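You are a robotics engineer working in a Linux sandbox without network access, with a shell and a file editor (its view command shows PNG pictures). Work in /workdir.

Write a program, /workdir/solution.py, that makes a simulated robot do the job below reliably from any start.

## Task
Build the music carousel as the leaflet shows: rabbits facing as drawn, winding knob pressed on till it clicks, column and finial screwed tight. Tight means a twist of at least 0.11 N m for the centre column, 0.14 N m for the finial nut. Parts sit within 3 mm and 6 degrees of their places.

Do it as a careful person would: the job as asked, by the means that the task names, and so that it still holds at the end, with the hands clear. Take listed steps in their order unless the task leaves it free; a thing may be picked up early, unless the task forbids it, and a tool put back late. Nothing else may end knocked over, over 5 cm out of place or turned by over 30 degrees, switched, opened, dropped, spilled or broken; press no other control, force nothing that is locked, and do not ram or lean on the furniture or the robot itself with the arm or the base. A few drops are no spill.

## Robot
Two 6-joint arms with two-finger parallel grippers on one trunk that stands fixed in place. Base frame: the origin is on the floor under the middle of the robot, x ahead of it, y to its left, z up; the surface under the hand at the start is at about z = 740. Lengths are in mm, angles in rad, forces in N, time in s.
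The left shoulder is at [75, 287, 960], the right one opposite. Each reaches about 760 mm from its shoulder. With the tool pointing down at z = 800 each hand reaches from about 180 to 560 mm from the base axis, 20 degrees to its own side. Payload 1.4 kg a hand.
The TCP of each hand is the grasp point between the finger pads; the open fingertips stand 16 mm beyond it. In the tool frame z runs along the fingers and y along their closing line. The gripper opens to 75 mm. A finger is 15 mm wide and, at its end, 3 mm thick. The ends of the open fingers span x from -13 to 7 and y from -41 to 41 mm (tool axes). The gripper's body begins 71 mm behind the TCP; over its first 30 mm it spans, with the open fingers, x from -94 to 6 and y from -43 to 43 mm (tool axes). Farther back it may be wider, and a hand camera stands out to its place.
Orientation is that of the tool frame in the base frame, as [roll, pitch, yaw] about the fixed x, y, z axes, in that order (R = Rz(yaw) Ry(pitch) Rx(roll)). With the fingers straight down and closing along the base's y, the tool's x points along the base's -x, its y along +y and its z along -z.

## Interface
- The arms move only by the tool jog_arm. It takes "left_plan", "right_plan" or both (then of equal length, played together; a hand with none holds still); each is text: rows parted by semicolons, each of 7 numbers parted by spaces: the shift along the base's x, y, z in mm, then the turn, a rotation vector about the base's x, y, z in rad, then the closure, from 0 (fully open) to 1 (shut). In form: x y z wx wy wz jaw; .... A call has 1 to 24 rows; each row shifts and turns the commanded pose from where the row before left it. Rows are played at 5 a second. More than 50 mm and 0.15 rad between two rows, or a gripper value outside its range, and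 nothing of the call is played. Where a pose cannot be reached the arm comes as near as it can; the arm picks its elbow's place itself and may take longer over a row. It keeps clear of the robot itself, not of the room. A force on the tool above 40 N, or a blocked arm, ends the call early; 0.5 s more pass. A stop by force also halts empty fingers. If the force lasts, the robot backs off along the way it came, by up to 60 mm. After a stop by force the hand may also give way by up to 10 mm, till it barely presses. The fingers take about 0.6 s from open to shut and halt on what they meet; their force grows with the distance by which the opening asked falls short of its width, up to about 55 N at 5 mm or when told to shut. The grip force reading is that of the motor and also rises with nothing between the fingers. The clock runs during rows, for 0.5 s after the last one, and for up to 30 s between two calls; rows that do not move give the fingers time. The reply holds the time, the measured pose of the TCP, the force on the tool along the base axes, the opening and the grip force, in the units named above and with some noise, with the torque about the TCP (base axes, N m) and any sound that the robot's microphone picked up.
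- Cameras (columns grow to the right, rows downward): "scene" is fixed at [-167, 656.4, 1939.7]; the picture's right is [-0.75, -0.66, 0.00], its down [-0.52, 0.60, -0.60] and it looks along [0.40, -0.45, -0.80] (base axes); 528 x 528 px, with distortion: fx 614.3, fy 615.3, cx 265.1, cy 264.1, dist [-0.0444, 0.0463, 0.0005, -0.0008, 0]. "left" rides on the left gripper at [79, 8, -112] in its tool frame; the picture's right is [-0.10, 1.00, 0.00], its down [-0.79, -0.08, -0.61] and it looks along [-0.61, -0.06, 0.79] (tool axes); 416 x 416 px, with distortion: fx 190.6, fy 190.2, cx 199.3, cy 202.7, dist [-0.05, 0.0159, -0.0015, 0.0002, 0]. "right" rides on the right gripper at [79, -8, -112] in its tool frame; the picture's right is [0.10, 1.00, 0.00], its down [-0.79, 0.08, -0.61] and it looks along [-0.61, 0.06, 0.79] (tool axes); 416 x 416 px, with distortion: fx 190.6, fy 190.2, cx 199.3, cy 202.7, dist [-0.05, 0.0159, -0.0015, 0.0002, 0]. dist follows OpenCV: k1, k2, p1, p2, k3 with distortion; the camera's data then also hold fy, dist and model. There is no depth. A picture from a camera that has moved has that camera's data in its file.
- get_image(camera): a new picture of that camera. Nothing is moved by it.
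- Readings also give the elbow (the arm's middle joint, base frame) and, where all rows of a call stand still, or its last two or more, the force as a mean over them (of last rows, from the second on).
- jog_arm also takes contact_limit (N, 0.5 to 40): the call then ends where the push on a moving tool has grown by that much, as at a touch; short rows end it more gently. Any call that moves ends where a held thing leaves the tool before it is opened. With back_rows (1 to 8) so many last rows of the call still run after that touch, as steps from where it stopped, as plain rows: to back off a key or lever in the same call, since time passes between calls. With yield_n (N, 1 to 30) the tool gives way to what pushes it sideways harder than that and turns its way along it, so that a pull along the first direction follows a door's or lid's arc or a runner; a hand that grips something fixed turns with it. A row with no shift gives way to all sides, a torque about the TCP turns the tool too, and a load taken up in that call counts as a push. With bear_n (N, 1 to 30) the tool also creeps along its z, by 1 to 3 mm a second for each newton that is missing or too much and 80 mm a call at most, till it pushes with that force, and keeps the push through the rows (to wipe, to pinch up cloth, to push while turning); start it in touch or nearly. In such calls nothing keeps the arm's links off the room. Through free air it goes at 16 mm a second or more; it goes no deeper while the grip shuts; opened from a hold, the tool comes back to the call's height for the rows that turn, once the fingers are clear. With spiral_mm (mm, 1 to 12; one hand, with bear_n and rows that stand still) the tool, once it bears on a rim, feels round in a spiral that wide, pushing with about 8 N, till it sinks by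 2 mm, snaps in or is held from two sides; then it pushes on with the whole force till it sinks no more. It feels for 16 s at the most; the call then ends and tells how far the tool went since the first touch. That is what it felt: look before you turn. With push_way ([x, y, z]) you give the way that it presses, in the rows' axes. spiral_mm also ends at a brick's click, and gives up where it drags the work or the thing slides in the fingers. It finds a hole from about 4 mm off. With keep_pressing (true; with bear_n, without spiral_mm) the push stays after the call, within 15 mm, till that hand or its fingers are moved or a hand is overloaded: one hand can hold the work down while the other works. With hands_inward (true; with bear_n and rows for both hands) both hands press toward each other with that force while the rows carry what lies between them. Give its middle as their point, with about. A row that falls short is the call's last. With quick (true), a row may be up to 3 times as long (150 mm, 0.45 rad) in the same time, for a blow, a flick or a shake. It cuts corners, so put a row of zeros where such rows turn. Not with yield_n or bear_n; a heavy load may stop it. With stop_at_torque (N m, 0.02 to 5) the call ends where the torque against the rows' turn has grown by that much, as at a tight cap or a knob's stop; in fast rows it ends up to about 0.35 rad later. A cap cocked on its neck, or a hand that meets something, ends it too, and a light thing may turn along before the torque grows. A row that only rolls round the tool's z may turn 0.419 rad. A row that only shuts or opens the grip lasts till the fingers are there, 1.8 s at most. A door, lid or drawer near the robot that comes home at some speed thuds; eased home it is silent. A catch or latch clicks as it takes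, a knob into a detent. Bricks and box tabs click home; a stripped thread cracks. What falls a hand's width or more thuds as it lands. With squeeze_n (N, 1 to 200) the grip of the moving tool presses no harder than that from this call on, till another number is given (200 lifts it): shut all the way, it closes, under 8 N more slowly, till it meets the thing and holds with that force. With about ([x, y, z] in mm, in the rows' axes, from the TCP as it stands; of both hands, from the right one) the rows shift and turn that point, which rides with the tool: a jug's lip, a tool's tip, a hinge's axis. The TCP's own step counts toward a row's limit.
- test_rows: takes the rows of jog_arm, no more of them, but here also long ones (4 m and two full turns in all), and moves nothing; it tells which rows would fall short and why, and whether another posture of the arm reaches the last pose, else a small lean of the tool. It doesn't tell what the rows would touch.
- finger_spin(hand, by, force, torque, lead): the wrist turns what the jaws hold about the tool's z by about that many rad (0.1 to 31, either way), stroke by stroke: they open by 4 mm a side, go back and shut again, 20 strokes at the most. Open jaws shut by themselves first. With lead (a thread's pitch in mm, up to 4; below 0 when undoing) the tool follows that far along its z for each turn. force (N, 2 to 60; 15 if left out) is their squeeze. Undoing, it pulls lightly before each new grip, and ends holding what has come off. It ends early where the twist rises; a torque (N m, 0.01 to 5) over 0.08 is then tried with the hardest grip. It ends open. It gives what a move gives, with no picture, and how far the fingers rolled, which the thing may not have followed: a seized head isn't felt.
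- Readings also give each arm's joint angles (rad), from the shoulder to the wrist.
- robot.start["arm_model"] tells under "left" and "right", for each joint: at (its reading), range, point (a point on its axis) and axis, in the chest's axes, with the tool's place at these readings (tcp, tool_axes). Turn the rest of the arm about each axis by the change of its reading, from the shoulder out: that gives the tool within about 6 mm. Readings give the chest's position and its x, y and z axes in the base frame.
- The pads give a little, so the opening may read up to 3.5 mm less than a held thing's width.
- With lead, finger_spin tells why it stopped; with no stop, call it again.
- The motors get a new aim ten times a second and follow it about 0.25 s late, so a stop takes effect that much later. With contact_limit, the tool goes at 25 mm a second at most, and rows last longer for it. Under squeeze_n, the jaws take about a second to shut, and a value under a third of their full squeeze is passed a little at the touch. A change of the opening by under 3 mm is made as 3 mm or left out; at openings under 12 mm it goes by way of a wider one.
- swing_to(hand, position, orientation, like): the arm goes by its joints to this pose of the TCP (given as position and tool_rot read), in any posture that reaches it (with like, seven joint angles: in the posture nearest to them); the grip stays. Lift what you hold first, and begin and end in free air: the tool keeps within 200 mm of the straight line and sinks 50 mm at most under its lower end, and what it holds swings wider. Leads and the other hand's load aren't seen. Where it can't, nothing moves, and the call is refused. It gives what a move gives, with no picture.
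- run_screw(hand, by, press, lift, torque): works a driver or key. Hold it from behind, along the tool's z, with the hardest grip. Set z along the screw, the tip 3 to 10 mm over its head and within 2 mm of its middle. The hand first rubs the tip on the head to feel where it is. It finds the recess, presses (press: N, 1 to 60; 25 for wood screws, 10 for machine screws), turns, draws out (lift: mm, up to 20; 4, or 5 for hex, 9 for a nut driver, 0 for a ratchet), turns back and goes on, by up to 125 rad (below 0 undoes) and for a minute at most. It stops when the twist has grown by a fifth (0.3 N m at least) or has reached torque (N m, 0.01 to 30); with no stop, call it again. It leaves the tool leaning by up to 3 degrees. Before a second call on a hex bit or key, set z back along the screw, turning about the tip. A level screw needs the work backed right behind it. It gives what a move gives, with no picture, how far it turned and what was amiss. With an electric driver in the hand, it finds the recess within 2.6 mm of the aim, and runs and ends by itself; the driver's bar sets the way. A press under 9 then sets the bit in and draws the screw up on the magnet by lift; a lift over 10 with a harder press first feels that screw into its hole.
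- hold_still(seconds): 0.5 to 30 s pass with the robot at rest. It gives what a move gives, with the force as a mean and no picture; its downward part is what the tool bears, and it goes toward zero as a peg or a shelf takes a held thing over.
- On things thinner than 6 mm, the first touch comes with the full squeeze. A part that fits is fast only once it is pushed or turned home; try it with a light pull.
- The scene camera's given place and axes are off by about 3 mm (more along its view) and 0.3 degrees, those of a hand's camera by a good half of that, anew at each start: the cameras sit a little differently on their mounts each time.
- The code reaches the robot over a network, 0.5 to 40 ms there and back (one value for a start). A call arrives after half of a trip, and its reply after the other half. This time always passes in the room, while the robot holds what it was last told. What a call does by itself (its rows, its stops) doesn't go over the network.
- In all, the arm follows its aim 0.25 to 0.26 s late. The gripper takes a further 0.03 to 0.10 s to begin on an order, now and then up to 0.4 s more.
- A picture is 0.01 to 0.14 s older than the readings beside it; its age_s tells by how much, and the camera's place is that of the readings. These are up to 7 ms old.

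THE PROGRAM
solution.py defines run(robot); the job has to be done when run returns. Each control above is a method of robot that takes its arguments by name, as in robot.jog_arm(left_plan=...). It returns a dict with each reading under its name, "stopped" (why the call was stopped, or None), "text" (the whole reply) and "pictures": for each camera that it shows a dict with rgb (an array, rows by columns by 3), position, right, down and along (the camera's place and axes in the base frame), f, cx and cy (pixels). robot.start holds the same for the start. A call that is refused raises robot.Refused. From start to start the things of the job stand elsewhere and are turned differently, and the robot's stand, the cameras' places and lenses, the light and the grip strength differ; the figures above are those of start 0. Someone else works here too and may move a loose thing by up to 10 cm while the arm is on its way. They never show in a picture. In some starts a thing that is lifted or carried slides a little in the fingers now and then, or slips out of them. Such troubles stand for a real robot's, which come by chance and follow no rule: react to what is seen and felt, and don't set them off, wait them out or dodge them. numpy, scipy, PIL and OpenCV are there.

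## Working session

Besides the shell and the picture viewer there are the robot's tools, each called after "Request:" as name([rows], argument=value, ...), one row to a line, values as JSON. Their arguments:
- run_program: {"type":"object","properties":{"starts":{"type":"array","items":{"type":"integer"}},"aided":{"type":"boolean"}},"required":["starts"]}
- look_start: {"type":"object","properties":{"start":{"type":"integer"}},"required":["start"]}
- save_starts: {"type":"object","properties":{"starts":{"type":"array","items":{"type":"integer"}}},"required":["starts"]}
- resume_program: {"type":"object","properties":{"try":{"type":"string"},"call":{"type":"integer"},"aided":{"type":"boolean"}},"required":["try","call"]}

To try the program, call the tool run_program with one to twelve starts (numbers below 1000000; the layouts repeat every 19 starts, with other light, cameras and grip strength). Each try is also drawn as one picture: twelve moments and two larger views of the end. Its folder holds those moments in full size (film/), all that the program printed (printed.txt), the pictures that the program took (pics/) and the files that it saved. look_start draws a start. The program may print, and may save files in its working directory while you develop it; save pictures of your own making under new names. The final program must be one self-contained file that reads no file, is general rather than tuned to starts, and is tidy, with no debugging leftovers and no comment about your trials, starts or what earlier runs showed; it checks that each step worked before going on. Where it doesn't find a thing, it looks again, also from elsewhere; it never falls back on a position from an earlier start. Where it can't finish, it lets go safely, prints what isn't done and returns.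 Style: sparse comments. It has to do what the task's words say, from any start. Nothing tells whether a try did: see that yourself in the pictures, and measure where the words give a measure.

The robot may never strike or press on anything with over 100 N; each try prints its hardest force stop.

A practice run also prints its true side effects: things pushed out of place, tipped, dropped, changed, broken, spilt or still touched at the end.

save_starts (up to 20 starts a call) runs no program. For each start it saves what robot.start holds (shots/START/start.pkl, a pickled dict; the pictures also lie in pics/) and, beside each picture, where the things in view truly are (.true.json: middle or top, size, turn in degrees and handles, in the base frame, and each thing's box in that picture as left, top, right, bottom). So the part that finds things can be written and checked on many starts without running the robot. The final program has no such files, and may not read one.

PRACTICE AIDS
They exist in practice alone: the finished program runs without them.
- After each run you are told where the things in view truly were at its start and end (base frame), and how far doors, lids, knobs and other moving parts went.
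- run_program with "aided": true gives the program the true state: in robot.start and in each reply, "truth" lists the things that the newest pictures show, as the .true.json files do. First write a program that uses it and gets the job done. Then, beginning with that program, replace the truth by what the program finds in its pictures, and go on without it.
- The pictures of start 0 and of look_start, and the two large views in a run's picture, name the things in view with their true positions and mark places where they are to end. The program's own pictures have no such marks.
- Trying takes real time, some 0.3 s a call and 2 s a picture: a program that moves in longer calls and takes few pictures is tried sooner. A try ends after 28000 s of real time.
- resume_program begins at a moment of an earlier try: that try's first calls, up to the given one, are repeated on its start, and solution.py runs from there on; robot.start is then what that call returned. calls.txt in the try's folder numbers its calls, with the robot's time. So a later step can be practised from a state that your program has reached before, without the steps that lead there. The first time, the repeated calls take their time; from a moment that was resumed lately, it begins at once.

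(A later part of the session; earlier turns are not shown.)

```bash
cd /workdir && sed -n 305,396p dev/p8_job.py && cat dev/devhook.py && cat dev/sk.py && cat dev/ed.py
```

```text
    def release(self, arm, parent, local, sigma):
        arm.relax()
        part, arm.held = arm.held, None
        self.world.put(part, parent, local, sigma)
        arm.grip(arm.opening + (7 if part.kind == "rabbit" else 10))

    def draw_case(self, case):
        """Slides the case, by a wall, to where the hands can stand upright over it."""
        T, trays = self.case.pose(), self.bodies[1:]
        outline = self.case.shape.outline[::3] * [1, 1, 0] + [0, 0, 8]

        def effort(p):
            far = [min(max(norm((tray.pose()[:3, 3] - base_of(arm))[:2]) - 450, 0) ** 2 / 4
                       + max(norm(p - base_of(arm)[:2]) - 385, 0) ** 2 for arm in self.arms) for tray in trays]
            return far[0] + 2 * far[1] + 3 * norm(p - T[:2, 3])
        spots = [np.array([x, y]) for x in np.arange(335, 470, 15) for y in T[1, 3] + np.arange(-120, 121, 10)]
        for spot in sorted(spots, key=effort):
            if effort(spot) > effort(T[:2, 3]) - 1500:
                return
            if all(self.world.clearance(apply(at(*(spot + u * (T[:2, 3] - spot)), TABLE, yaw_of(T)), outline)
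                                        + [0, 0, 2], [self.case]) > 9 for u in (0, 0.2, 0.4, 0.6)):
                break
        log("spot", spot)
        goal = Thing("seat", None, at(*spot, TABLE, yaw_of(T)))
        _, arm, hold, _ = self.choose(self.case, T, [goal], 40)
        if not arm:
            raise Trouble("the case is out of reach")
        self.take(arm, self.case, hold)
        arm.touching = True
        arm.line(goal.pose() @ hold, 12)
        beyond = np.clip(gap(goal.pose() @ hold, arm.pose())[:2], -25, 25)
        arm.line(at(*beyond) @ goal.pose() @ hold, 8)
        self.set_down_case(arm)
        arm.line(above(arm.pose(), 70), 14)
        self.look(arm)
        log("case", self.case.pose()[:3, 3], yaw_of(self.case.pose()) / DEG, self.case.seen)

    def set_down_case(self, arm):
        T = upright(self.case.pose())
        T[2, 3] = TABLE
        self.release(arm, None, T, spread(4, yaw=3))

    # -------- fitting a part

    def carry(self, part, way, entry):
        _, arm, hold, seat = way
        log("way", part.kind, way.cost, arm.hand, *[np.r_[np.arcsin((T @ hold)[2, 0]) / -DEG, joints(arm.hand, T @ hold)].round(1)
                                                     for T in (part.pose(), seat.pose())])
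        self.take(arm, part, hold)
        arm.line(above(arm.pose(), 22), 6)
        self.look(arm)
        log("held", part.seen, part.shown, gap(part.local, inv(hold)) * [1, 1, 1, 57, 57, 57], arm.opening)
        self.world.loosen(part, CREEP, PADS)
        self.world.loosen(seat.parent, spread(0.2, yaw=0.6 if seat.parent.kind == "turntable" else 0.1))
        self.world.loosen(self.case, spread(0.5, yaw=0.3))
        self.travel(arm, above(seat.pose() @ inv(part.local), entry + 20))
        self.look(arm)
        log("held", part.seen, part.shown, gap(part.local, inv(hold)) * [1, 1, 1, 57, 57, 57], arm.opening)

    def insert(self, arm, seat, entry, down):
        """Lowers the held part into its seat. Where it catches, it is jiggled, or lifted and aimed anew."""
        part = arm.held
        nose = (*HOLDS[part.kind][1], 0)
        level, arm.clicked = entry, False

        def goal(height, x=0.0, y=0.0, turn=0.0):
            heading = at(yaw=heading_of(arm.pose()))
            shift = at(*apply(heading, [x, y, height]))
            return shift @ seat.pose() @ at(*nose) @ at(yaw=turn * DEG) @ inv(at(*nose)) @ inv(part.local)

        def miss():
            return apply(part.pose(), nose) - apply(seat.pose(), nose)
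        for aim in ((0, 0, 0), (0, 0, 0), (1.3, 0, 1), (-1.3, 0, -1), (0, 1.2, -1), (0, -1.2, 1), (2.4, 0, 0),
                    (-2.4, 0, 0)):
            point, deep = apply(part.local, nose), max(level - 10, -1.5)
            self.align(arm, lambda: goal(level + 4, *aim), point, 0.9)
            arm.line(goal(deep, *aim), 1.7, point)
            log("entered", miss(), "level", level)
            if miss()[2] > max(level - 4, down / 2):
                arm.touching, deep = True, max(miss()[2] - 6, -4)
                arm.follow([(arm.solve(goal(deep, 3 * np.cos(a), 3 * np.sin(a)), point), np.zeros(6))
                            for a in np.arange(12) * np.pi / 4] + [(arm.solve(goal(deep), point), np.zeros(6))])
                arm.touching = False
                log("jiggled", miss())
            if deep > -1.5 and miss()[2] < level - 3.5:
                arm.line(goal(-1.5), 4, point, push=1)
            self.world.loosen(part, CREEP, PADS)
            self.look(arm)
            log("down", miss(), part.seen)
            if miss()[2] < down and norm(miss()[:2]) < 4:
                return
            level = min(miss()[2] + 2, entry) if down < miss()[2] and norm(miss()[:2]) < 4 else entry


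# ================= dev only
import pickle, time, sys, os, traceback
np.set_printoptions(precision=2, suppress=True, linewidth=220)
CFG = @CFG@
class Rec:
    def __init__(s, r):
        s.r, s.start, s.n, s.f, s.t0, s.t = r, r.start, CFG.get('call', 0), open('calls.pkl', 'wb'), time.time(), 0
        s.Refused = r.Refused
        pickle.dump((0, 'start', {}, r.start, None), s.f)
    def __getattr__(s, name):
        if name.startswith('__'): raise AttributeError(name)
        def call(**kw):
            if name == 'jog_arm' and CFG.get('drop') and JOB:
                for a in JOB[0].arms:
                    key, p = a.hand + '_plan', a.held
                    if key in kw and p and p.kind != 'case' and DROP.get(id(p), 0) is not None and (CFG['drop'] == 'all' or p.kind.split()[-1] in CFG['drop']):
                        rows = kw[key].split(';'); k = DROP.setdefault(id(p), int(RNG.integers(3, 17)))
                        DROP[id(p)] -= len(rows)
                        if k < len(rows):
                            DROP[id(p)] = None; log('DROPPING', p.kind, 'row', k, 'of', len(rows), p.pose()[:3, 3])
                            rows[k:] = [r.rsplit(' ', 1)[0] + ' %.3f' % (1 - (a.width + 12) / 75) for r in rows[k:]]
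                            rest, rows = rows[k + 4:], rows[:k + 4]
                            call(**dict(kw, **{key: ';'.join(rows)}))
                            if len(rows) - k < 4: call(**{key: ';'.join(['0 0 0 0 0 0 %.3f' % (1 - (a.width + 12) / 75)] * 3)})
                            rep = call(**{key: ';'.join(['0 0 %d 0 0 0 %.3f' % (8, 1 - (a.width + 12) / 75)] * 5 + ['0 0 0 0 0 0 1'] * 5)})
                            return dict(rep, stopped='the held thing left the tool')
            s.n += 1
            rep = getattr(s.r, name)(**kw)
            s.t = rep.get('time_s', s.t)
            slim = dict(rep)
            if slim.get('pictures'):
                slim['pictures'] = {k: dict(p, rgb=cv2.imencode('.png', np.asarray(p['rgb'], np.uint8))[1]) for k, p in rep['pictures'].items()}
            cmd = {a.hand: (a.command, a.lead) for a in JOB[0].arms} if JOB else None
            pickle.dump((s.n, name, kw, slim, cmd), s.f); s.f.flush()
            odd = [l for l in rep['text'].split('\n') if l and not l.startswith(('left_', 'right_', 'chest', 'time_s')) and 'joints allow' not in l and 'head pan' not in l]
            if name != 'get_image' and (rep.get('stopped') or odd): log('>>', name, rep.get('stopped'), odd)
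            return rep
        return call
DROP, RNG = {}, np.random.default_rng()
JOB, REC, LOGF = [], [], open('log.txt', 'w')
def log(*a):
    print('[%d %.0fs]' % (REC[0].n, REC[0].t), *[round(float(x), 2) if isinstance(x, (float, np.floating)) else x for x in a], flush=True, file=LOGF)
def state():
    j = JOB[0]
    return dict(things=[(t.kind, t.pose(), t.seen, t.shown) for t in j.world.things],
                arms={a.hand: dict(q=a.q, errors=a.errors, play=a.play, cam=a.camera.pose(), tool=a.pose(), mount=a.camera.local, opening=a.opening, held=j.world.things.index(a.held) if a.held else None) for a in j.arms})
_observe = World.observe
OBS = []
def _obs(self, view, camera, wanted, screens=()):
    before = camera.pose(); t0 = time.time()
    r = _observe(self, view, camera, wanted, screens)
    if JOB:
        if not OBS: OBS.append(open('obs.pkl', 'wb'))
        pickle.dump((REC[0].n, getattr(camera.parent, 'hand', 'scene'), before, camera.pose(), state(), time.time() - t0), OBS[0]); OBS[0].flush()
    return r
World.observe = _obs
_recheck = World.recheck
def _rech(self, view, camera, *a):
    r = _recheck(self, view, camera, *a)
    pickle.dump((REC[0].n, getattr(camera.parent, 'hand', 'scene'), camera.pose(), camera.pose(), state(), 0), OBS[0]); OBS[0].flush()
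    return r
World.recheck = _rech
class Pk(pickle.Pickler):
    def persistent_id(s, o):
        if isinstance(o, Rec): return 'rec'
        if isinstance(o, type) and o.__name__ in ('Job', 'Arm', 'World', 'Thing', 'Shape', 'View'): return o.__name__
        for k, v in SHAPES.items():
            if o is v: return 'shape:' + k
class Un(pickle.Unpickler):
    def persistent_load(s, p): return REC[0] if p == 'rec' else SHAPES[p[6:]] if p.startswith('shape:') else globals()[p]
def checkpoint(k):
    with open('ck%02d_%d.pkl' % (k, REC[0].n), 'wb') as f: Pk(f).dump(JOB[0])
def run(robot):
    REC.append(Rec(robot))
    try:
        if 'ck' in CFG:
            job = Un(open(CFG['ck'], 'rb')).load(); JOB.append(job)
            for a in job.arms: a.width = getattr(a, 'width', 0)
            job.origins = getattr(job, 'origins', {})
        else:
            job = Job(REC[0]); JOB.append(job); job.survey()
        if CFG.get('pre'): exec(CFG['pre'], dict(globals(), job=job))
        for k, (step, args) in enumerate(job.steps()):
            if k < CFG.get('first', 0): continue
            if k > CFG.get('last', 99): break
            checkpoint(k); log('==== step', k, step.__name__, getattr(args[0], 'kind', '') if args else '', 'real %.0f' % (time.time() - REC[0].t0))
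            try: job.attempt(step, *args)
            except Trouble as t:
                if not (CFG.get('drop') and args[0].kind in ('tree', 'knob', 'rabbit', 'pole')): raise
                log('GIVEN UP', t); print('given up', t); checkpoint(50 + k)
                for a in job.arms: job.back_off(a)
        checkpoint(k + (k <= CFG.get('last', 99)))
        if k == 19: job.overview()
        if CFG.get('extra'): exec(CFG['extra'], dict(globals(), job=job)); checkpoint(99)
    except Exception:
        print(traceback.format_exc().splitlines()[-1][:90]); log(traceback.format_exc())
        if JOB:
            checkpoint(98)
            for c in ('scene', 'left', 'right'): REC[0].get_image(camera=c)
    log('end real %.0f' % (time.time() - REC[0].t0))
# sk.py RUN kind n n ... : what the search makes of pictures in which the part is hidden in the model
__name__='x'
exec(open('/workdir/dev/show.py').read())
def log(*a): pass
d=rundir(sys.argv[1]); kind=sys.argv[2]; want=[int(x) for x in sys.argv[3:]]
calls={c[0]:c for c in stream(d+'/calls.pkl') if c[0] in want}; obs={o[0]:o for o in list(stream(d+'/obs.pkl'))[::-1] if o[0] in want}; want=[n for n in want if n in obs and any(k==kind and T[2,3]<100 for k,T,_,_ in obs[n][4]['things'])]; ims=[]
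for n in want:
    _,hand,before,cam,st,dt=obs[n]; v=View(picture(calls[n][3]['pictures'][hand]))
    things=[Thing(k,None,T) for k,T,_,_ in st['things']]+[Thing('finger',None,T,s) for s,T in gripper(hand,st['arms'][hand])]
    part=[t for t in things if t.kind==kind and t.local[2,3]<100][0]
    t0=time.time(); C=Comparison(v,cam,things,part)
    print(n,'patches',[(round(f),round(a)) for r,f,a in sorted(C.patches(),key=lambda p:-p[2])][:8])
    for score,T in C.guesses([at(400,0,0)],kind in SIDE_HOLDS)[:4]:
        print('    %.0f'%score,apply(T,part.shape.ball[0]).round(),'lean %.0f'%(lean(T)/DEG),'n',len(C.evidence(T)),'mean %.2f'%C.evidence(T).mean())
    print('    %.1fs'%(time.time()-t0))
    a=cv2.resize(v.rgb[...,::-1].astype(np.uint8),None,fx=1.2,fy=1.2); m=cv2.resize(C.mask(),a.shape[1::-1],interpolation=0)
    a[(cv2.dilate(m,np.ones((3,3)))>m)]=(0,0,255); ims.append(a[::-1,::-1].copy())
cv2.imwrite('/workdir/v/a.png',tile(ims,4))
class Ed:
    def __init__(s,f): s.f='/workdir/dev/'+f; s.s=open(s.f).read()
    def sub(s,a,b,n=1):
        assert s.s.count(a)==n,(a,s.s.count(a)); s.s=s.s.replace(a,b); return s
    def between(s,a,b,new):
        i=s.s.index(a); j=s.s.index(b,i); s.s=s.s[:i]+new+s.s[j:]; return s
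    def save(s): open(s.f,'w').write(s.s)
```

```bash
cd /workdir && cat dev/p5_world.py && cat dev/p7_arm.py
```

```text
# ---------------------------------------------------------------- where things are

def spread(xy, z=0.03, tilt=0.02, yaw=0.0):
    """Standard deviations of a pose, from millimetres and degrees."""
    return np.array([xy, xy, z, tilt * DEG, tilt * DEG, yaw * DEG])


class Thing:
    """A part or a camera. Its pose is held in the frame of what carries it."""
    ESTIMATES = ("parent", "local", "shown", "seen")

    def __init__(self, kind, parent, local, shape=None):
        self.kind, self.parent, self.local, self.shape = kind, parent, local, shape or SHAPES.get(kind)
        self.index = np.arange(0)
        self.shown, self.seen = 0.0, 0.0

    def pose(self):
        return self.local if self.parent is None else self.parent.pose() @ self.local

    def shift(self, d):
        self.local = nudged(self.local, d)

    def rides_on(self, other):
        return self is other or isinstance(self.parent, Thing) and self.parent.rides_on(other)

    def twists(self, size):
        """The motion about the base's origin for a unit change of each estimated number."""
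        M = np.zeros((6, size)) if self.parent is None else self.parent.twists(size)
        if len(self.index):
            R = np.eye(3) if self.parent is None else self.parent.pose()[:3, :3]
            M[:, self.index] = np.block([[R, np.cross(self.pose()[:3, 3], R.T).T], [np.zeros((3, 3)), R]])
        return M


class World:
    """One Kalman filter over the things, the cameras and the arms' errors, fed with edges."""

    def __init__(self):
        self.nodes, self.things, self.cov = [], [], np.zeros((0, 0))
        self.random = np.random.default_rng(0)

    def enrol(self, node, sigma):
        node.index = len(self.cov) + np.arange(len(sigma))
        self.cov = block_diag(self.cov, np.diag(np.square(sigma)))
        self.nodes.append(node)
        if getattr(node, "shape", None):
            self.things.append(node)
        return node

    def loosen(self, thing, sigma, pivot=None):
        """Allows for a shift, and for a turn about a pivot given in the carrier's frame."""
        A = np.diag(sigma)
        if pivot is not None:
            A[:3, 3:] = np.cross(A[3:, 3:], thing.local[:3, 3] - pivot).T
        self.cov[np.ix_(thing.index, thing.index)] += A @ A.T

    def put(self, thing, parent, local, sigma, pivot=None):
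        thing.parent, thing.local = parent, local
        self.cov[thing.index] = self.cov[:, thing.index] = 0
        self.loosen(thing, sigma, pivot)

    def evolve(self, node, keep, sigma):
        """Lets a node's numbers fade to a share of themselves and take on new noise."""
        self.cov[node.index] *= keep[:, None]
        self.cov[:, node.index] *= keep
        self.cov[node.index, node.index] += np.square(sigma)

    def shift(self, d):
        for node in self.nodes:
            if d[node.index].any():
                node.shift(d[node.index])

    def linearise(self, view, camera, things, wanted):
        """The edges to expect, and how their pixels move with the estimated numbers."""
        eye, items = camera.pose(), [(t.shape, t.pose()) for t in things]
        e = Edges(view, eye, items, [things.index(t) for t in wanted])
        size = len(self.cov)
        J, own = np.zeros((len(e.uv), 2, size)), camera.twists(size)
        for k in np.unique(e.item):
            m = e.item == k
            P = apply(items[k][1], e.point[m])
            g = np.stack([view.project(apply(inv(eye), P + 0.01 * d)) - e.uv[m] for d in np.eye(3)], -1) / 0.01
            J[m] = np.concatenate([g, np.cross(P[:, None], g)], -1) @ (things[k].twists(size) - own)
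        return e, J

    def search(self, view, e, J):
        """The likeliest change of the estimate, where it's too unsure for the edges to be matched at once."""
        values, vectors = np.linalg.eigh(self.cov)
        root = vectors * np.sqrt(np.maximum(values, 0))
        share = e.trust / np.sqrt(20 + np.bincount(e.item, e.trust)[e.item])
        chosen = self.random.choice(len(share), min(260, len(share)), False, share / share.sum())
        few, A = e.subset(chosen), (J[chosen] @ root).reshape(-1, len(root))
        _, sizes, ways = np.linalg.svd(A / np.sqrt(len(chosen)), full_matrices=False)
        count = min(8, (sizes > 0.8).sum())
        if count == 0 or sizes[0] < 1.5:
            return np.zeros(len(root))
        sizes, ways = sizes[:count], ways[:count]
        A = A @ ways.T
        Z = self.random.normal(size=(int(min(6000, 100 * np.prod(1 + sizes[:3] / 2))), count)) * 1.3
        Z[0] = 0
        for pixels in (3.0, 2.0, 1.3, 0.8, 0.5, 0):
            merit = np.concatenate([few.score(view, few.uv + (z @ A.T).reshape(len(z), -1, 2)).sum(1)
                                    for z in np.array_split(Z, len(Z) // 300 + 1)]) - 0.5 * (Z ** 2).sum(1)
            best = Z[np.argsort(-merit)[:16]]
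            Z = np.vstack([best, np.repeat(best, 25, 0)
                           + self.random.normal(size=(25 * len(best), count)) * np.minimum(pixels / sizes, 0.7)])
        return root @ ways.T @ best[0]

    def observe(self, view, camera, wanted, screens=()):
        """Fits the estimate to a picture, and notes for each thing how much of it showed and matched."""
        things = self.things + list(screens)
        for thing in wanted:
            thing.shown = thing.seen = 0.0
        e, J = self.linearise(view, camera, things, wanted)
        if e.trust.sum() < 5:
            return
        moved = self.search(view, e, J)
        self.shift(moved)
        belief = np.ones(len(things))
        for reach in (4.0, 3.0, 2.0):
            e, J = self.linearise(view, camera, things, wanted)
            offset, weight = e.match(view, e.uv, reach)
            J = np.einsum("ni,nik->nk", e.normal, J)
            active = np.nonzero(np.abs(J).sum(0) > 1e-6)[0]
            J, P = J[:, active], self.cov[:, active]
            counted = weight * belief[e.item] / (1 + np.bincount(e.item, weight)[e.item] / 60) / 0.5 ** 2
            miss = offset
            for _ in range(5):
                w = counted / (1 + (miss / (0.3 * reach)) ** 2)
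                H = J.T @ (J * w[:, None])
                gain = P @ np.linalg.inv(np.eye(len(active)) + H @ P[active])
                total = gain @ (J.T @ (w * (offset + J @ moved[active])))
                miss = offset - J @ (total - moved)[active]
            self.shift(total - moved)
            moved = total
            shown = np.bincount(e.item, e.trust, len(things))
            seen = np.bincount(e.item, weight * (np.abs(miss) < 1.1), len(things)) / (shown + 1e-6)
            belief = np.clip((seen - 0.12) / 0.2, 0, 1)
        self.cov = self.cov - gain @ H @ P.T
        self.cov = (self.cov + self.cov.T) / 2
        for thing, a, b in zip(things, shown, seen):
            if thing in wanted:
                thing.shown, thing.seen = a, b

    def family(self, body):
        return [thing for thing in self.things if thing.rides_on(body)]

    def matched(self, body):
        """How much edge of a thing and its load the last picture should have shown, and how much it did."""
        return np.array([(t.shown, t.shown * t.seen) for t in self.family(body)]).sum(0)

    def save(self):
        return self.cov.copy(), [{name: getattr(node, name) for name in node.ESTIMATES} for node in self.nodes]

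    def restore(self, saved):
        self.cov = saved[0].copy()
        for node, values in zip(self.nodes, saved[1]):
            vars(node).update(values)

    def recheck(self, view, camera, screens, body, sigma, gain, least=0.35, pivot=None):
        """Tries whether a thing has moved by about sigma, and keeps that if gain times as much of it then fits."""
        saved, (expected, before), was = self.save(), self.matched(body), body.local
        self.loosen(body, sigma, pivot)
        self.observe(view, camera, self.family(body), screens)
        shown, seen = self.matched(body)
        better = seen > max(gain * before + 2, least * max(shown, 0.8 * expected))
        log("  moved" if better else "  stays", body.kind, before, seen, shown, gap(body.local, was) * [1, 1, 1, 57, 57, 57])
        if not better:
            self.restore(saved)
        return better

    def clearance(self, P, skip=()):
        """How near the points come to the table or to a thing."""
        least = P[:, 2].min() - TABLE
        for thing in self.things:
            if thing not in skip:
                Q = apply(inv(thing.pose()), P)
                middle, radius = thing.shape.ball
                Q = Q[np.linalg.norm(Q - middle, axis=1) < radius + min(least, 40)]
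                if len(Q):
                    least = min(least, thing.shape.distance(Q).min())
        return least


# ---------------------------------------------------------------- arms

FRICTION = np.array([1.5, 5, 3.5, 2, 2.3, 2]) / 1000
# The true joint angles differ from the readings by a fixed part, a wandering part, flex under weight and backlash.
FIXED, WANDER = np.array([20, 20, 20, 35, 35, 35]) / 1000, np.array([2, 2, 2, 4, 4, 4]) / 1000
FLEX, BACKLASH = np.array([0, 1, 1, 4, 4, 0]) / 1000, np.array([1.5, 0.3, 0.3, 1, 1.5, 1.5]) / 1000
PLAY = 0.0025
PADS = (0, 0, 10)


class Trouble(Exception):
    pass


class Arm:
    """An arm with its camera. Poses are true ones: the readings, corrected by what the pictures have shown."""
    ESTIMATES = ("errors",)

    def __init__(self, robot, world, hand):
        self.robot, self.world, self.hand, side = robot, world, hand, SIDE[hand]
        self.errors = np.r_[np.zeros(18), PLAY, np.zeros(5)]
        world.enrol(self, np.r_[FIXED, WANDER, FLEX, BACKLASH])
        self.play, self.lead, self.travelled = np.zeros((3, 6))
        self.q, self.held, self.width, self.jaw = None, None, 0.0, 0.0
        self.touching = self.clicked = False
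        self.fingers = [Thing("finger", self, at(), finger_shape(s, s != side)) for s in (-1, 1)]
        self.gripper = self.fingers + [Thing("palm", self, at(), palm_shape(side))]
        self.read(robot.start)
        self.command = forward(hand, self.q)
        self.mount = inv(self.command) @ View(robot.start["pictures"][hand]).given
        self.camera = world.enrol(Thing("camera", self, self.mount), spread(1.4, 1.4, 0.2, 0.2))

    def terms(self, q, play):
        return np.hstack([np.eye(6), np.eye(6), np.diag(weight_torques(self.hand, q)), -np.diag(play)])

    def angles(self):
        return self.q + self.basis @ self.errors

    def pose(self):
        return forward(self.hand, self.angles())

    def shift(self, d):
        self.errors = self.errors + d

    def twists(self, size):
        M = np.zeros((6, size))
        M[:, self.index] = jacobian(self.hand, self.angles(), np.zeros(3)) @ self.basis
        return M

    def played(self, play, step):
        return np.clip(play + step / PLAY, -1, 1)

    def note(self, q):
        if self.q is not None:
            self.play = self.played(self.play, q - self.q)
            self.travelled = self.travelled + np.abs(q - self.q)
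        self.q, self.basis = q, self.terms(q, self.play)

    def read(self, reply):
        self.reply, self.opening = reply, reply[self.hand + "_opening"]
        R = Rotation.from_euler("xyz", reply[self.hand + "_tool_rot"]).as_matrix()
        self.note(joints(self.hand, pose(R, reply[self.hand + "_position"])))
        for finger, side in zip(self.fingers, (-1, 1)):
            finger.local = at(0, side * self.opening / 2)
        self.clicked |= any(line.startswith("heard") and ("snap" in line or "click" in line)
                            for line in reply["text"].splitlines())

    def look(self, calibrate=False):
        view = View(self.robot.get_image(camera=self.hand)["pictures"][self.hand])
        self.note(joints(self.hand, view.given @ inv(self.mount)))
        keep = np.ones(24)
        keep[6:12] = np.exp(-norm(self.travelled) / 1.5 - 0.004)
        self.world.evolve(self, keep, np.r_[np.zeros(6), WANDER, np.zeros(12)] * np.sqrt(1 - keep ** 2))
        self.errors, self.travelled = self.errors * keep, np.zeros(6)
        if calibrate:
            self.world.observe(view, self.camera, self.gripper, self.gripper)
        self.world.observe(view, self.camera, self.world.things, self.gripper)
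        return view

    def trim(self, excess):
        """Learns by how much the joints trail their command, unless the tool is held up by something."""
        miss = jacobian(self.hand, self.q)[:3] @ excess
        share = 0.1 if -unit(miss) @ self.force() > 3 else 1 if norm(miss) > 2 else 0.6
        self.command = forward(self.hand, joints(self.hand, self.command) - share * excess)

    def follow(self, path, rest=1, **options):
        """Plays a row for each set of true joint angles, leading each joint by its friction and by the load."""
        rows, before, play = [], self.q, self.play
        lag = joints(self.hand, self.command) - self.lead - before
        excess = lag - np.clip(lag, -FRICTION, FRICTION)
        if path and not self.touching:
            self.trim(excess)
        lag -= excess
        for goal, load in path:
            moving = goal - before - self.terms(goal, play) @ self.errors
            play = self.played(play, moving * (1 + 3 * (np.abs(moving) > 0.001)))
            q = goal - self.terms(goal, play) @ self.errors
            lag, before = np.clip(lag + 2 * (q - before), -FRICTION, FRICTION), q
            self.lead = jacobian(self.hand, q).T @ load / STIFFNESS
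            d = gap(forward(self.hand, np.clip(q + lag + self.lead, LOW - 0.07, HIGH + 0.07)), self.command)
            pieces = int(max(norm(d[:3]) / 49, norm(d[3:]) / 0.147)) + 1
            for _ in range(pieces):
                rows.append(np.r_[np.round(d[:3] / pieces, 1), np.round(d[3:] / pieces, 3)])
                self.command = nudged(self.command, rows[-1])
        return self.play_rows(rows + [np.zeros(6)] * rest, **options)

    def play_rows(self, rows, **options):
        """Whether the rows were played to their end, and not stopped by the twist."""
        cause = ""
        for i in range(0, len(rows), 24):
            plan = ";".join(" ".join(f"{v:.3f}" for v in (*row, self.jaw)) for row in rows[i:i + 24])
            self.read(self.robot.jog_arm(**{self.hand + "_plan": plan}, **options))
            cause = self.reply["stopped"] or "out of reach" * ("out of reach" in self.reply["text"])
            if cause:
                self.command, self.lead = forward(self.hand, self.q), np.zeros(6)
                break
        if self.held and (self.opening < self.width / 2 or "left the tool" in cause):
            part, self.held = self.held, None
            self.world.put(part, None, part.pose(), np.zeros(6))
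            raise Trouble(f"the {part.kind} has slipped out")
        if cause and "torque" not in cause:
            raise Trouble(f"the {self.hand} arm was stopped: {cause}")
        return not cause

    def solve(self, T, point):
        """Joint angles for T. A small step sideways is left to the wrist, as the first joint has backlash."""
        q, first = reach(self.hand, T, point), self.angles()[0]
        if abs(q[0] - first) < 0.004:
            J = jacobian(self.hand, q, apply(T, point)) * np.array([1, 1, 1, 8, 8, 8])[:, None]
            q += np.r_[1, -np.linalg.lstsq(J[:, 1:], J[:, 0], rcond=None)[0]] * (first - q[0])
        return q

    def straight(self, start, T, pace, point=PADS, push=0.0):
        """A straight path at about pace mm a row, which ends pushing down with a force."""
        d = gap(T, start)
        count = int(max(norm(d[:3]), norm(d[3:]) * 250) / pace) + 1
        load = np.r_[0, 0, -push, np.cross(T[:3, :3] @ point, [0, 0, -push])]
        return [(self.solve(nudged(start, d * u), point), load * u) for u in np.arange(1, count + 1) / count]

    def arc(self, a, b):
        """A path between two sets of joint angles that starts and ends gently."""
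        d = gap(forward(self.hand, b), forward(self.hand, a))
        count = int(max(norm(d[:3]) / 28, np.abs(b - a).max() / 0.085, norm(d[3:]) / 0.085)) + 2
        return [(a + (b - a) * u, np.zeros(6)) for u in (1 - np.cos(np.pi * np.arange(1, count + 1) / count)) / 2]

    def line(self, T, pace=12.0, point=PADS, push=0.0, rest=1):
        self.follow(self.straight(self.pose(), T, pace, point, push), rest)

    def relax(self):
        self.touching = False
        self.line(self.pose())

    def grip(self, opening, squeeze=25):
        self.jaw = float(np.clip(1 - opening / 75, 0, 1))
        self.follow([], 2, squeeze_n=squeeze)

    def force(self):
        return np.array(self.reply[self.hand + "_contact_force"])

    def twist(self):
        """The mean torque about the vertical that the resting tool bears."""
        readings = []
        for _ in range(3):
            self.read(self.robot.hold_still(seconds=0.5))
            readings.append(self.reply[self.hand + "_moment"][2])
        return np.mean(readings)
```

```bash
cd /workdir && cat dev/p0_head.py && cat dev/p2_parts.py
```

```text
"""Builds the music carousel of the leaflet, guided by models fitted to the pictures."""
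from collections import namedtuple
from copy import copy
from functools import cached_property

import cv2
import numpy as np
from scipy.linalg import block_diag
from scipy.spatial import ConvexHull
from scipy.spatial.transform import Rotation

TABLE = 740.0
DEG = np.pi / 180


# ---------------------------------------------------------------- poses

def rot(v):
    return cv2.Rodrigues(np.array(v, float))[0]


def rotvec(R):
    return Rotation.from_matrix(R).as_rotvec()


def pose(R, p):
    T = np.eye(4)
    T[:3, :3], T[:3, 3] = R, p
    return T


def at(x=0.0, y=0.0, z=0.0, yaw=0.0):
    return pose(rot([0, 0, yaw]), [x, y, z])


def inv(T):
    return pose(T[:3, :3].T, -T[:3, :3].T @ T[:3, 3])


def apply(T, P):
    return np.asarray(P, float) @ T[:3, :3].T + T[:3, 3]


def yaw_of(T):
    return np.arctan2(T[1, 0] - T[0, 1], T[0, 0] + T[1, 1])


def lean(T):
    return np.arccos(np.clip(T[2, 2], -1, 1))


def above(T, height):
    return at(z=height) @ T


def upright(T):
    return at(*T[:3, 3], yaw_of(T))


def wrap(a, period=2 * np.pi):
    return (a + period / 2) % period - period / 2


def nudged(T, d):
    """T shifted by d[:3] and turned by d[3:] about its own origin, in the outer axes."""
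    return pose(rot(d[3:]) @ T[:3, :3], T[:3, 3] + d[:3])


def gap(A, B):
    """The nudge that takes B to A."""
    return np.r_[A[:3, 3] - B[:3, 3], rotvec(A[:3, :3] @ B[:3, :3].T)]


def norm(v):
    return float(np.linalg.norm(v))


def unit(v):
    return v / np.maximum(np.linalg.norm(v, axis=-1, keepdims=True), 1e-9)




# ---------------------------------------------------------------- the kit and the gripper

PINE, WALNUT, MAPLE, BARK = (205, 172, 118), (92, 62, 48), (185, 145, 85), (60, 42, 30)
BRASS, STEEL, AMBER, WHITE = (190, 138, 35), (140, 135, 125), (215, 148, 30), (215, 210, 195)
GREEN, FIR, PINK, BLUE, SLATE = (135, 190, 115), (38, 95, 48), (200, 105, 130), (100, 120, 135), (80, 95, 108)
DARK = (45, 44, 40)

SPINDLE, PIN, SHAFT = (20, 0), (-28, -17), (-58, -28)
TREES = ((-74, 18), (-52, 55))
SADDLES = [at(yaw=k * np.pi / 2) @ at(0, -36) for k in range(4)]
SOCKETS = [at(yaw=(k + 0.5) * np.pi / 2) @ at(49) for k in range(4)]

# What lies where on each tray.
LAYOUT = {
    "base tray": [("movement", 115, -105), ("large gear", -45, -95), ("small gear", 40, -100), ("deck", -50, 60),
                  ("tree", 110, 20), ("tree", 110, 90), ("knob", -125, -100)],
    "top tray": [("turntable", -85, 75), ("column", 122, -110), ("canopy", 60, 75), ("finial", 130, -15)]
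    + [("rabbit", -115 + 65 * k, -45) for k in range(4)] + [("pole", -115 + 55 * k, -110) for k in range(4)],
}


def tray_shape(name):
    s = Shape().box(BLUE, 312, 292, 0, 5, edges=False)
    rim = [(0, 0), (0, 10.1), (1.2, 11.3), (2.8, 11.3), (4, 10.1), (4, 0)]
    for side in (-1, 1):
        s.block(BLUE, [(end * 146, side * (150 - u), z) for u, z in rim for end in (-1, 1)])
        s.block(BLUE, [(side * (160 - u), end * 136, z) for u, z in rim for end in (-1, 1)])
    s.lines = [(p, q) for p, q in s.lines if norm(p - q) > 50]
    cups = {"tree": (8, 5, 5, 13.5), "pole": (8, 5.4, 5, 17), "column": (15, 12.4, 5, 14.7)}
    for kind, x, y in LAYOUT[name]:
        if kind in cups:
            s.tube(SLATE, *cups[kind], x, y)
        elif kind == "rabbit":
            s.frame(SLATE, 27, 13.2, 2.3, 5, 12, at(x, y))
    return s


def kit_shapes():
    S = {name: tray_shape(name) for name in LAYOUT}
    s = S["case"] = Shape().frame(WALNUT, 174, 134, 8, 0, 44).box(WALNUT, 174, 134, 0, 8)
    s.turned(BRASS, [(7.8, 8), (7.8, 26), (3.7, 26), (3.7, 88.5), (2.2, 90), (0, 90)], *SPINDLE)
    s.turned(BRASS, [(4.9, 8), (4.9, 26), (2.7, 26), (2.7, 39), (1.7, 40), (0, 40)], *PIN)
    s.frame(MAPLE, 44.5, 36.9, 2.4, 8, 12.5, at(*SHAFT))
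    s = S["movement"] = Shape().box((85, 80, 75), 41.2, 33.4, 0, 15.2).box(STEEL, 41.1, 33.3, 15, 15.25, edges=False)
    s.tube(BRASS, 10, 0, 18, 21.8).turned((170, 160, 145), [(2.9, 21.8), (2.9, 55.5), (1.9, 56.5), (0, 56.5)])
    S["small gear"] = Shape().turned(WHITE, [(21.5, 0), (21.5, 3.9), (7.9, 3.9)]).tube(WHITE, 7.9, 2.7, 3.9, 15)
    S["large gear"] = Shape().turned(AMBER, [(29, 0), (29, 3.7), (9.2, 3.7)]).tube(AMBER, 9.2, 4.2, 3.7, 15)
    s = S["deck"] = Shape().box(GREEN, 190, 150, 6, 11).tube(MAPLE, 12.9, 4.3, 11, 22, *SPINDLE)
    s.turned((30, 40, 25), [(4.4, 11.02), (0, 11.02)], *SHAFT)
    for place in TREES:
        s.tube(BARK, 7.8, 4, 11, 19, *place)
    s = S["tree"] = Shape().turned(BARK, [(0, 0), (4.2, 0), (4.2, 16)], creases=())
    s.turned(FIR, [(4.2, 16), (9, 16), (11.3, 20), (11.3, 33.5), (5, 46.8), (0, 49)], creases=(1,))
    s = S["knob"] = Shape().turned(BRASS, [(3, 0), (11.1, 0), (11.1, 15.4), (9.7, 17), (0, 17)])
    s.turned(BARK, [(0, 0), (3, 0)], creases=())
    s = S["turntable"] = Shape().turned((150, 85, 85), [(58.1, 0), (58.1, 6)])
    s.turned(MAPLE, [(58.1, 6), (11, 6)], creases=()).tube(MAPLE, 11, 4.1, 6, 18)
    for saddle, socket in zip(SADDLES, SOCKETS):
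        s.frame(PINK, 24.9, 11, 3.1, 6, 12.8, saddle).tube(BRASS, 7.1, 3.9, 6, 16.4, *socket[:2, 3])
    s = S["column"] = Shape().turned(PINK, [(10.9, 58), (10.9, 71.6), (3.9, 71.6)])
    s.turned(PINK, [(0, 0), (10.9, 0)], creases=())
    bands = (0, 12, 18, 32, 38, 52, 58)
    for k in range(6):
        s.turned(WHITE if k % 2 else PINK, [(10.9, bands[k]), (10.9, bands[k + 1])], creases=(0,))
    s.turned((140, 100, 25), [(3.9, 71.6), (3.9, 94.4), (2.9, 95.4), (0, 95.4)], creases=(1,))
    s = S["rabbit"] = Shape().box((165, 125, 65), 24.2, 9.7, 0, 11.6).box(PINK, 9, 10.7, 22, 30.4, at(-3.8))
    for outline in ([(-12.5, 12), (-13, 24), (-9, 29.5), (2, 30), (10.5, 24), (10, 12)],
                    [(-13, 15), (-18, 18), (-18, 20), (-13, 21.5)],
                    [(2, 30), (5, 33.5), (10.5, 35), (14, 33.5), (18, 29.5), (17.5, 26.5), (10.5, 24)],
                    [(5, 33.5), (2.5, 43), (4, 45), (9.5, 44.5), (10.5, 35)]):
        s.block(WHITE, [(x, y, z) for x, z in outline for y in (-5, 5)])
    S["pole"] = Shape().turned(BRASS, [(0, 0), (3.6, 0), (3.6, 67.2), (2.8, 68), (0, 68)], creases=(1, 2))
    s = S["canopy"] = Shape().turned((210, 160, 165), [(60, 0), (60, 10.8), (11.2, 24.6)])
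    s.tube(PINK, 11.2, 4.2, 24.6, 34.8)
    S["finial"] = Shape().turned(BRASS, [(0, 0), (10.3, 0), (10.3, 11.7), (2.4, 25.4), (0, 25.4)])
    return S


SHAPES = kit_shapes()

# A finger's sections in the tool frame: z, x of the back edge, y of the inner and of the outer face.
FINGER = np.array([(13.6, -4, -0.2, 2.7), (0, -19.1, 0.4, 5.2), (-12, -28.6, 0.9, 7.2), (-30, -43.6, 1.6, 14.5),
                   (-42, -53.3, 2.1, 19.6), (-50, -68, 2.5, 22.9), (-56, -94, 2.7, 23.7), (-63.3, -94, 3, 24.5)])
FRONT, TIP = 6.5, 16.0


def finger_shape(side, carriage):
    s = Shape()
    levels = [[(x, side * y, z) for x in (FRONT, back) for y in ys] for z, back, *ys in FINGER]
    for lower, upper in zip(levels, levels[1:]):
        s.block(DARK, lower + upper)
    if carriage:
        s.box(DARK, 48.5, 60.6, -69.5, -63.2, at(-19.8, -5.2 * side))
    return s


def palm_shape(side):
    s = Shape().box(DARK, 86, 81.6, -80, -70.6, at(-45, -2.7 * side)).box(DARK, 70, 73.4, -86.9, -80, at(-43.4))
    return s.turned(DARK, [(28.4, -170), (28.4, -86.9)], -44)


def gripper_points(opening):
    """Points over the fingers, the palm, the wrist and the camera, to keep clear of things."""
    P = []
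    for z in np.arange(TIP, -65, -4):
        back, inner, outer = (np.interp(-z, -FINGER[:, 0], FINGER[:, k]) for k in (1, 2, 3))
        P += [(x, side * (opening / 2 + y), z) for side in (-1, 1) for y in (inner, outer)
              for x in np.linspace(back, FRONT, int((FRONT - back) / 6) + 2)]
    P += [(x, y, z) for x in np.linspace(-94, 6, 14) for y in np.linspace(-43, 43, 12) for z in (-64, -100)]
    P += [(x, y, z) for x in (-110, -44, 10) for y in (-45, 0, 45) for z in (-140, -190)]
    P += [(x, y, z) for x in (20, 45, 65, 80, 98) for y in (-22, 0, 22) for z in (-98, -130)]
    return np.array(P)
```

```bash
cd /workdir; sed -n 293,304p dev/p8_job.py; ls runs | tail -20; nproc
```

```text
        if abs(arm.opening - width + 1) > 3:
            raise Trouble(f"the {part.kind} isn't between the fingers")
        self.world.loosen(part, spread(0.7, tilt=1 if part.kind == "pole" else 0.2, yaw=1))
        arm.look()
        local, planned = inv(arm.pose()) @ part.pose(), inv(hold)
        log("grip", arm.opening, width, gap(local, planned) * [1, 1, 1, 57, 57, 57], part.seen)
        local = pose(rot(gap(local, planned)[3:] * [0, 1, 0]) @ planned[:3, :3], local[:3, 3])
        local[1, 3] = planned[1, 3]
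        self.origins[part] = Thing("seat", part.parent, part.local)
        self.world.put(part, arm, local, np.array([0.3, 0.2, 0.3, 0.5 * DEG, 0.8 * DEG, 1.0 * DEG]), PADS)
        arm.held, arm.width = part, arm.opening

023_start7
023_start8
024_start1
024_start12
024_start2
024_start3
024_start4
024_start5
024_start7
024_start8
025_start10
025_start13
025_start15
025_start2
025_start20
025_start4
025_start6
025_start9
026_start2
027_start2
2
```

```bash
cd /workdir && cat dev/p4_kin.py && sed -n 1,127p dev/p1_shape.py | grep -n "def \|class " && cat dev/pl.py && cat dev/L
```

```text
# ---------------------------------------------------------------- arm geometry

SIDE = {"left": -1, "right": 1}
FOREARM = np.hypot(245, 60)
LOW = np.array([-2.5, -1.45, 0.45, -1.45, -1.45, -1.98])
HIGH = np.array([2.5, 1.97, 2.97, 1.45, 1.45, 1.98])
STIFFNESS = np.array([80.0, 80, 80, 10, 10, 10]) * 1000
MASSES = (0.0, 1.47, 0.98, 0.47, 0.40, 0.75)


def tool_axes(yaw, tilt):
    """Fingers down, leaning forward by tilt, the camera behind them."""
    return rot([0, 0, yaw]) @ rot([0, np.pi - tilt, 0])


def chain(hand, q):
    """The tool's pose, and the joints' points and axes."""
    p, R = np.array([60, -300 * SIDE[hand], 960.0]), np.eye(3)
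    points, axes = [], []
    for angle, k, link in zip(q, (2, 1, 1, 1, 0, 2),
                              ([20, 0, 0], [0, 0, 264], [-60, 0, 245], [0, 0, 74], [0, 0, 0], [44, 0, 166.3])):
        points.append(p)
        axes.append(R[:, k])
        R = R @ rot(np.eye(3)[k] * angle)
        p = p + R @ link
    return pose(R, p), np.array(points), np.array(axes)


def forward(hand, q):
    return chain(hand, q)[0]


def jacobian(hand, q, point=None):
    T, points, axes = chain(hand, q)
    return np.vstack([np.cross(axes, (T[:3, 3] if point is None else point) - points).T, axes.T])


def joints(hand, T):
    """Joint angles for a tool pose; the arm is stretched toward a pose that it can't reach."""
    c = apply(T, [-44, 0, -166.3]) - [60, -300 * SIDE[hand], 960]
    heading = np.arctan2(c[1], c[0])
    M = rot([0, 0, -heading]) @ T[:3, :3]
    pitch = np.arctan2(M[0, 2], M[2, 2]) % (2 * np.pi)
    r, h = np.hypot(c[0], c[1]) - 20 - 74 * np.sin(pitch), c[2] - 74 * np.cos(pitch)
    bend = np.arccos(np.clip((r * r + h * h - 264 ** 2 - FOREARM ** 2) / (2 * 264 * FOREARM), -1, 1))
    shoulder = np.arctan2(r, h) - np.arctan2(FOREARM * np.sin(bend), 264 + FOREARM * np.cos(bend))
    elbow = bend + np.arctan2(60, 245)
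    M = rot([0, -pitch, 0]) @ M
    sway = np.arctan2(-M[1, 2], M[2, 2])
    M = rot([-sway, 0, 0]) @ M
    return np.array([heading, shoulder, elbow, pitch - shoulder - elbow, sway, np.arctan2(M[1, 0], M[0, 0])])


def reach(hand, T, point=(0, 0, 0)):
    """Joint angles within their range. Where the arm falls short, the tool leans outward about its point."""
    q, pivot = joints(hand, T), at(*apply(T, point))
    step = pivot @ pose(rot([0.01 * np.sin(q[0]), -0.01 * np.cos(q[0]), 0]), np.zeros(3)) @ inv(pivot)
    for _ in range(70):
        if q[2] >= LOW[2] and q[3] <= HIGH[3]:
            break
        T = step @ T
        q = joints(hand, T)
    return np.clip(q, LOW, HIGH)


def weight_torques(hand, q):
    T, points, axes = chain(hand, q)
    ends = np.vstack([points, apply(T, [-44, 0, -20])])
    middles = (ends[:-1] + ends[1:]) / 2
    return np.array([sum(axes[j] @ np.cross(middles[k] - points[j], [0, 0, -0.00981 * MASSES[k]])
                         for k in range(j, 6)) for j in range(6)])


3:class Shape:
6:    def __init__(self):
10:    def turned(self, colour, profile, x=0.0, y=0.0, creases=None):
20:    def tube(self, colour, outer, inner, z0, z1, x=0.0, y=0.0):
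26:    def block(self, colour, points, edges=True):
37:    def box(self, colour, a, b, z0, z1, T=np.eye(4), edges=True):
41:    def frame(self, colour, a, b, wall, z0, z1, T=np.eye(4)):
54:    def ball(self):
59:    def outline(self):
62:    def distance(self, P):
74:    def edges(self, eye, step):
96:    def cast(self, eye, D):
# pl.py RUN : planner on lying parts
exec(open('/workdir/dev/ck.py').read())
from multiprocessing import Pool
def one(a):
    k,kind,seed=a
    job=load(sys.argv[1],k); rng=np.random.default_rng(seed)
    step,(part,parent,local)=[s for s in job.steps() if s[1][0].kind==kind and s[1][0].parent.kind.endswith('tray')][0]
    home=part.pose()
    while True:
        R=rot([0,0,rng.uniform(0,6.28)])@rot([rng.choice([-1,1])*np.pi/2,0,0]); P=part.shape.outline@R.T
        c=home[:3,3]+np.r_[rng.normal(size=2)*35,0]; T=pose(R,[*(c[:2]-(R@part.shape.ball[0])[:2]),TABLE+5.3-P[:,2].min()])
        if job.world.clearance(apply(T,part.shape.outline)+[0,0,2],[part])>1: break
    job.world.put(part,None,T,np.zeros(6)); out=[]
    def tilt(U): return round(np.arcsin(U[2,0])/-DEG)
    def put_by(part,way):
        out.append((round(way.cost,1),way.arm.hand[0],tilt(part.pose()@way.hold),tilt(way.seat.pose()@way.hold),'L' if lies(way.seat.pose()) else 'U')); job.world.put(part,way.seat.parent,way.seat.local,np.zeros(6))
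    class Done(Exception): pass
    def carry(part,way,entry): put_by(part,way); raise Done
    job.put_by=put_by; job.carry=carry; t=time.time()
    try: step(part,parent,local)
    except Done: pass
    except Trouble as e: out.append(str(e))
    return kind,c[:2].round(),round(np.arctan2(R[1,2],R[0,2])/DEG),[tuple(map(lambda v:float(v) if isinstance(v,np.floating) else v,o)) if type(o)==tuple else o for o in out],'%.0fs'%(time.time()-t)
J=[(k,kind,s) for k,kind in ((1,'movement'),(5,'tree'),(7,'knob'),(9,'column'),(11,'rabbit'),(15,'pole'),(20,'finial')) for s in range(int(sys.argv[2])) if len(sys.argv)<4 or kind in sys.argv[3:]]
if 1:
    for r in map(one,J): print(*r)
#!/bin/bash
# L RUN [grep args]: log without settle lines
d=$(ls -d /workdir/runs/$1* | head -1); shift
grep -v settle $d/log.txt | grep "${@:-.}" | cut -c1-200
```

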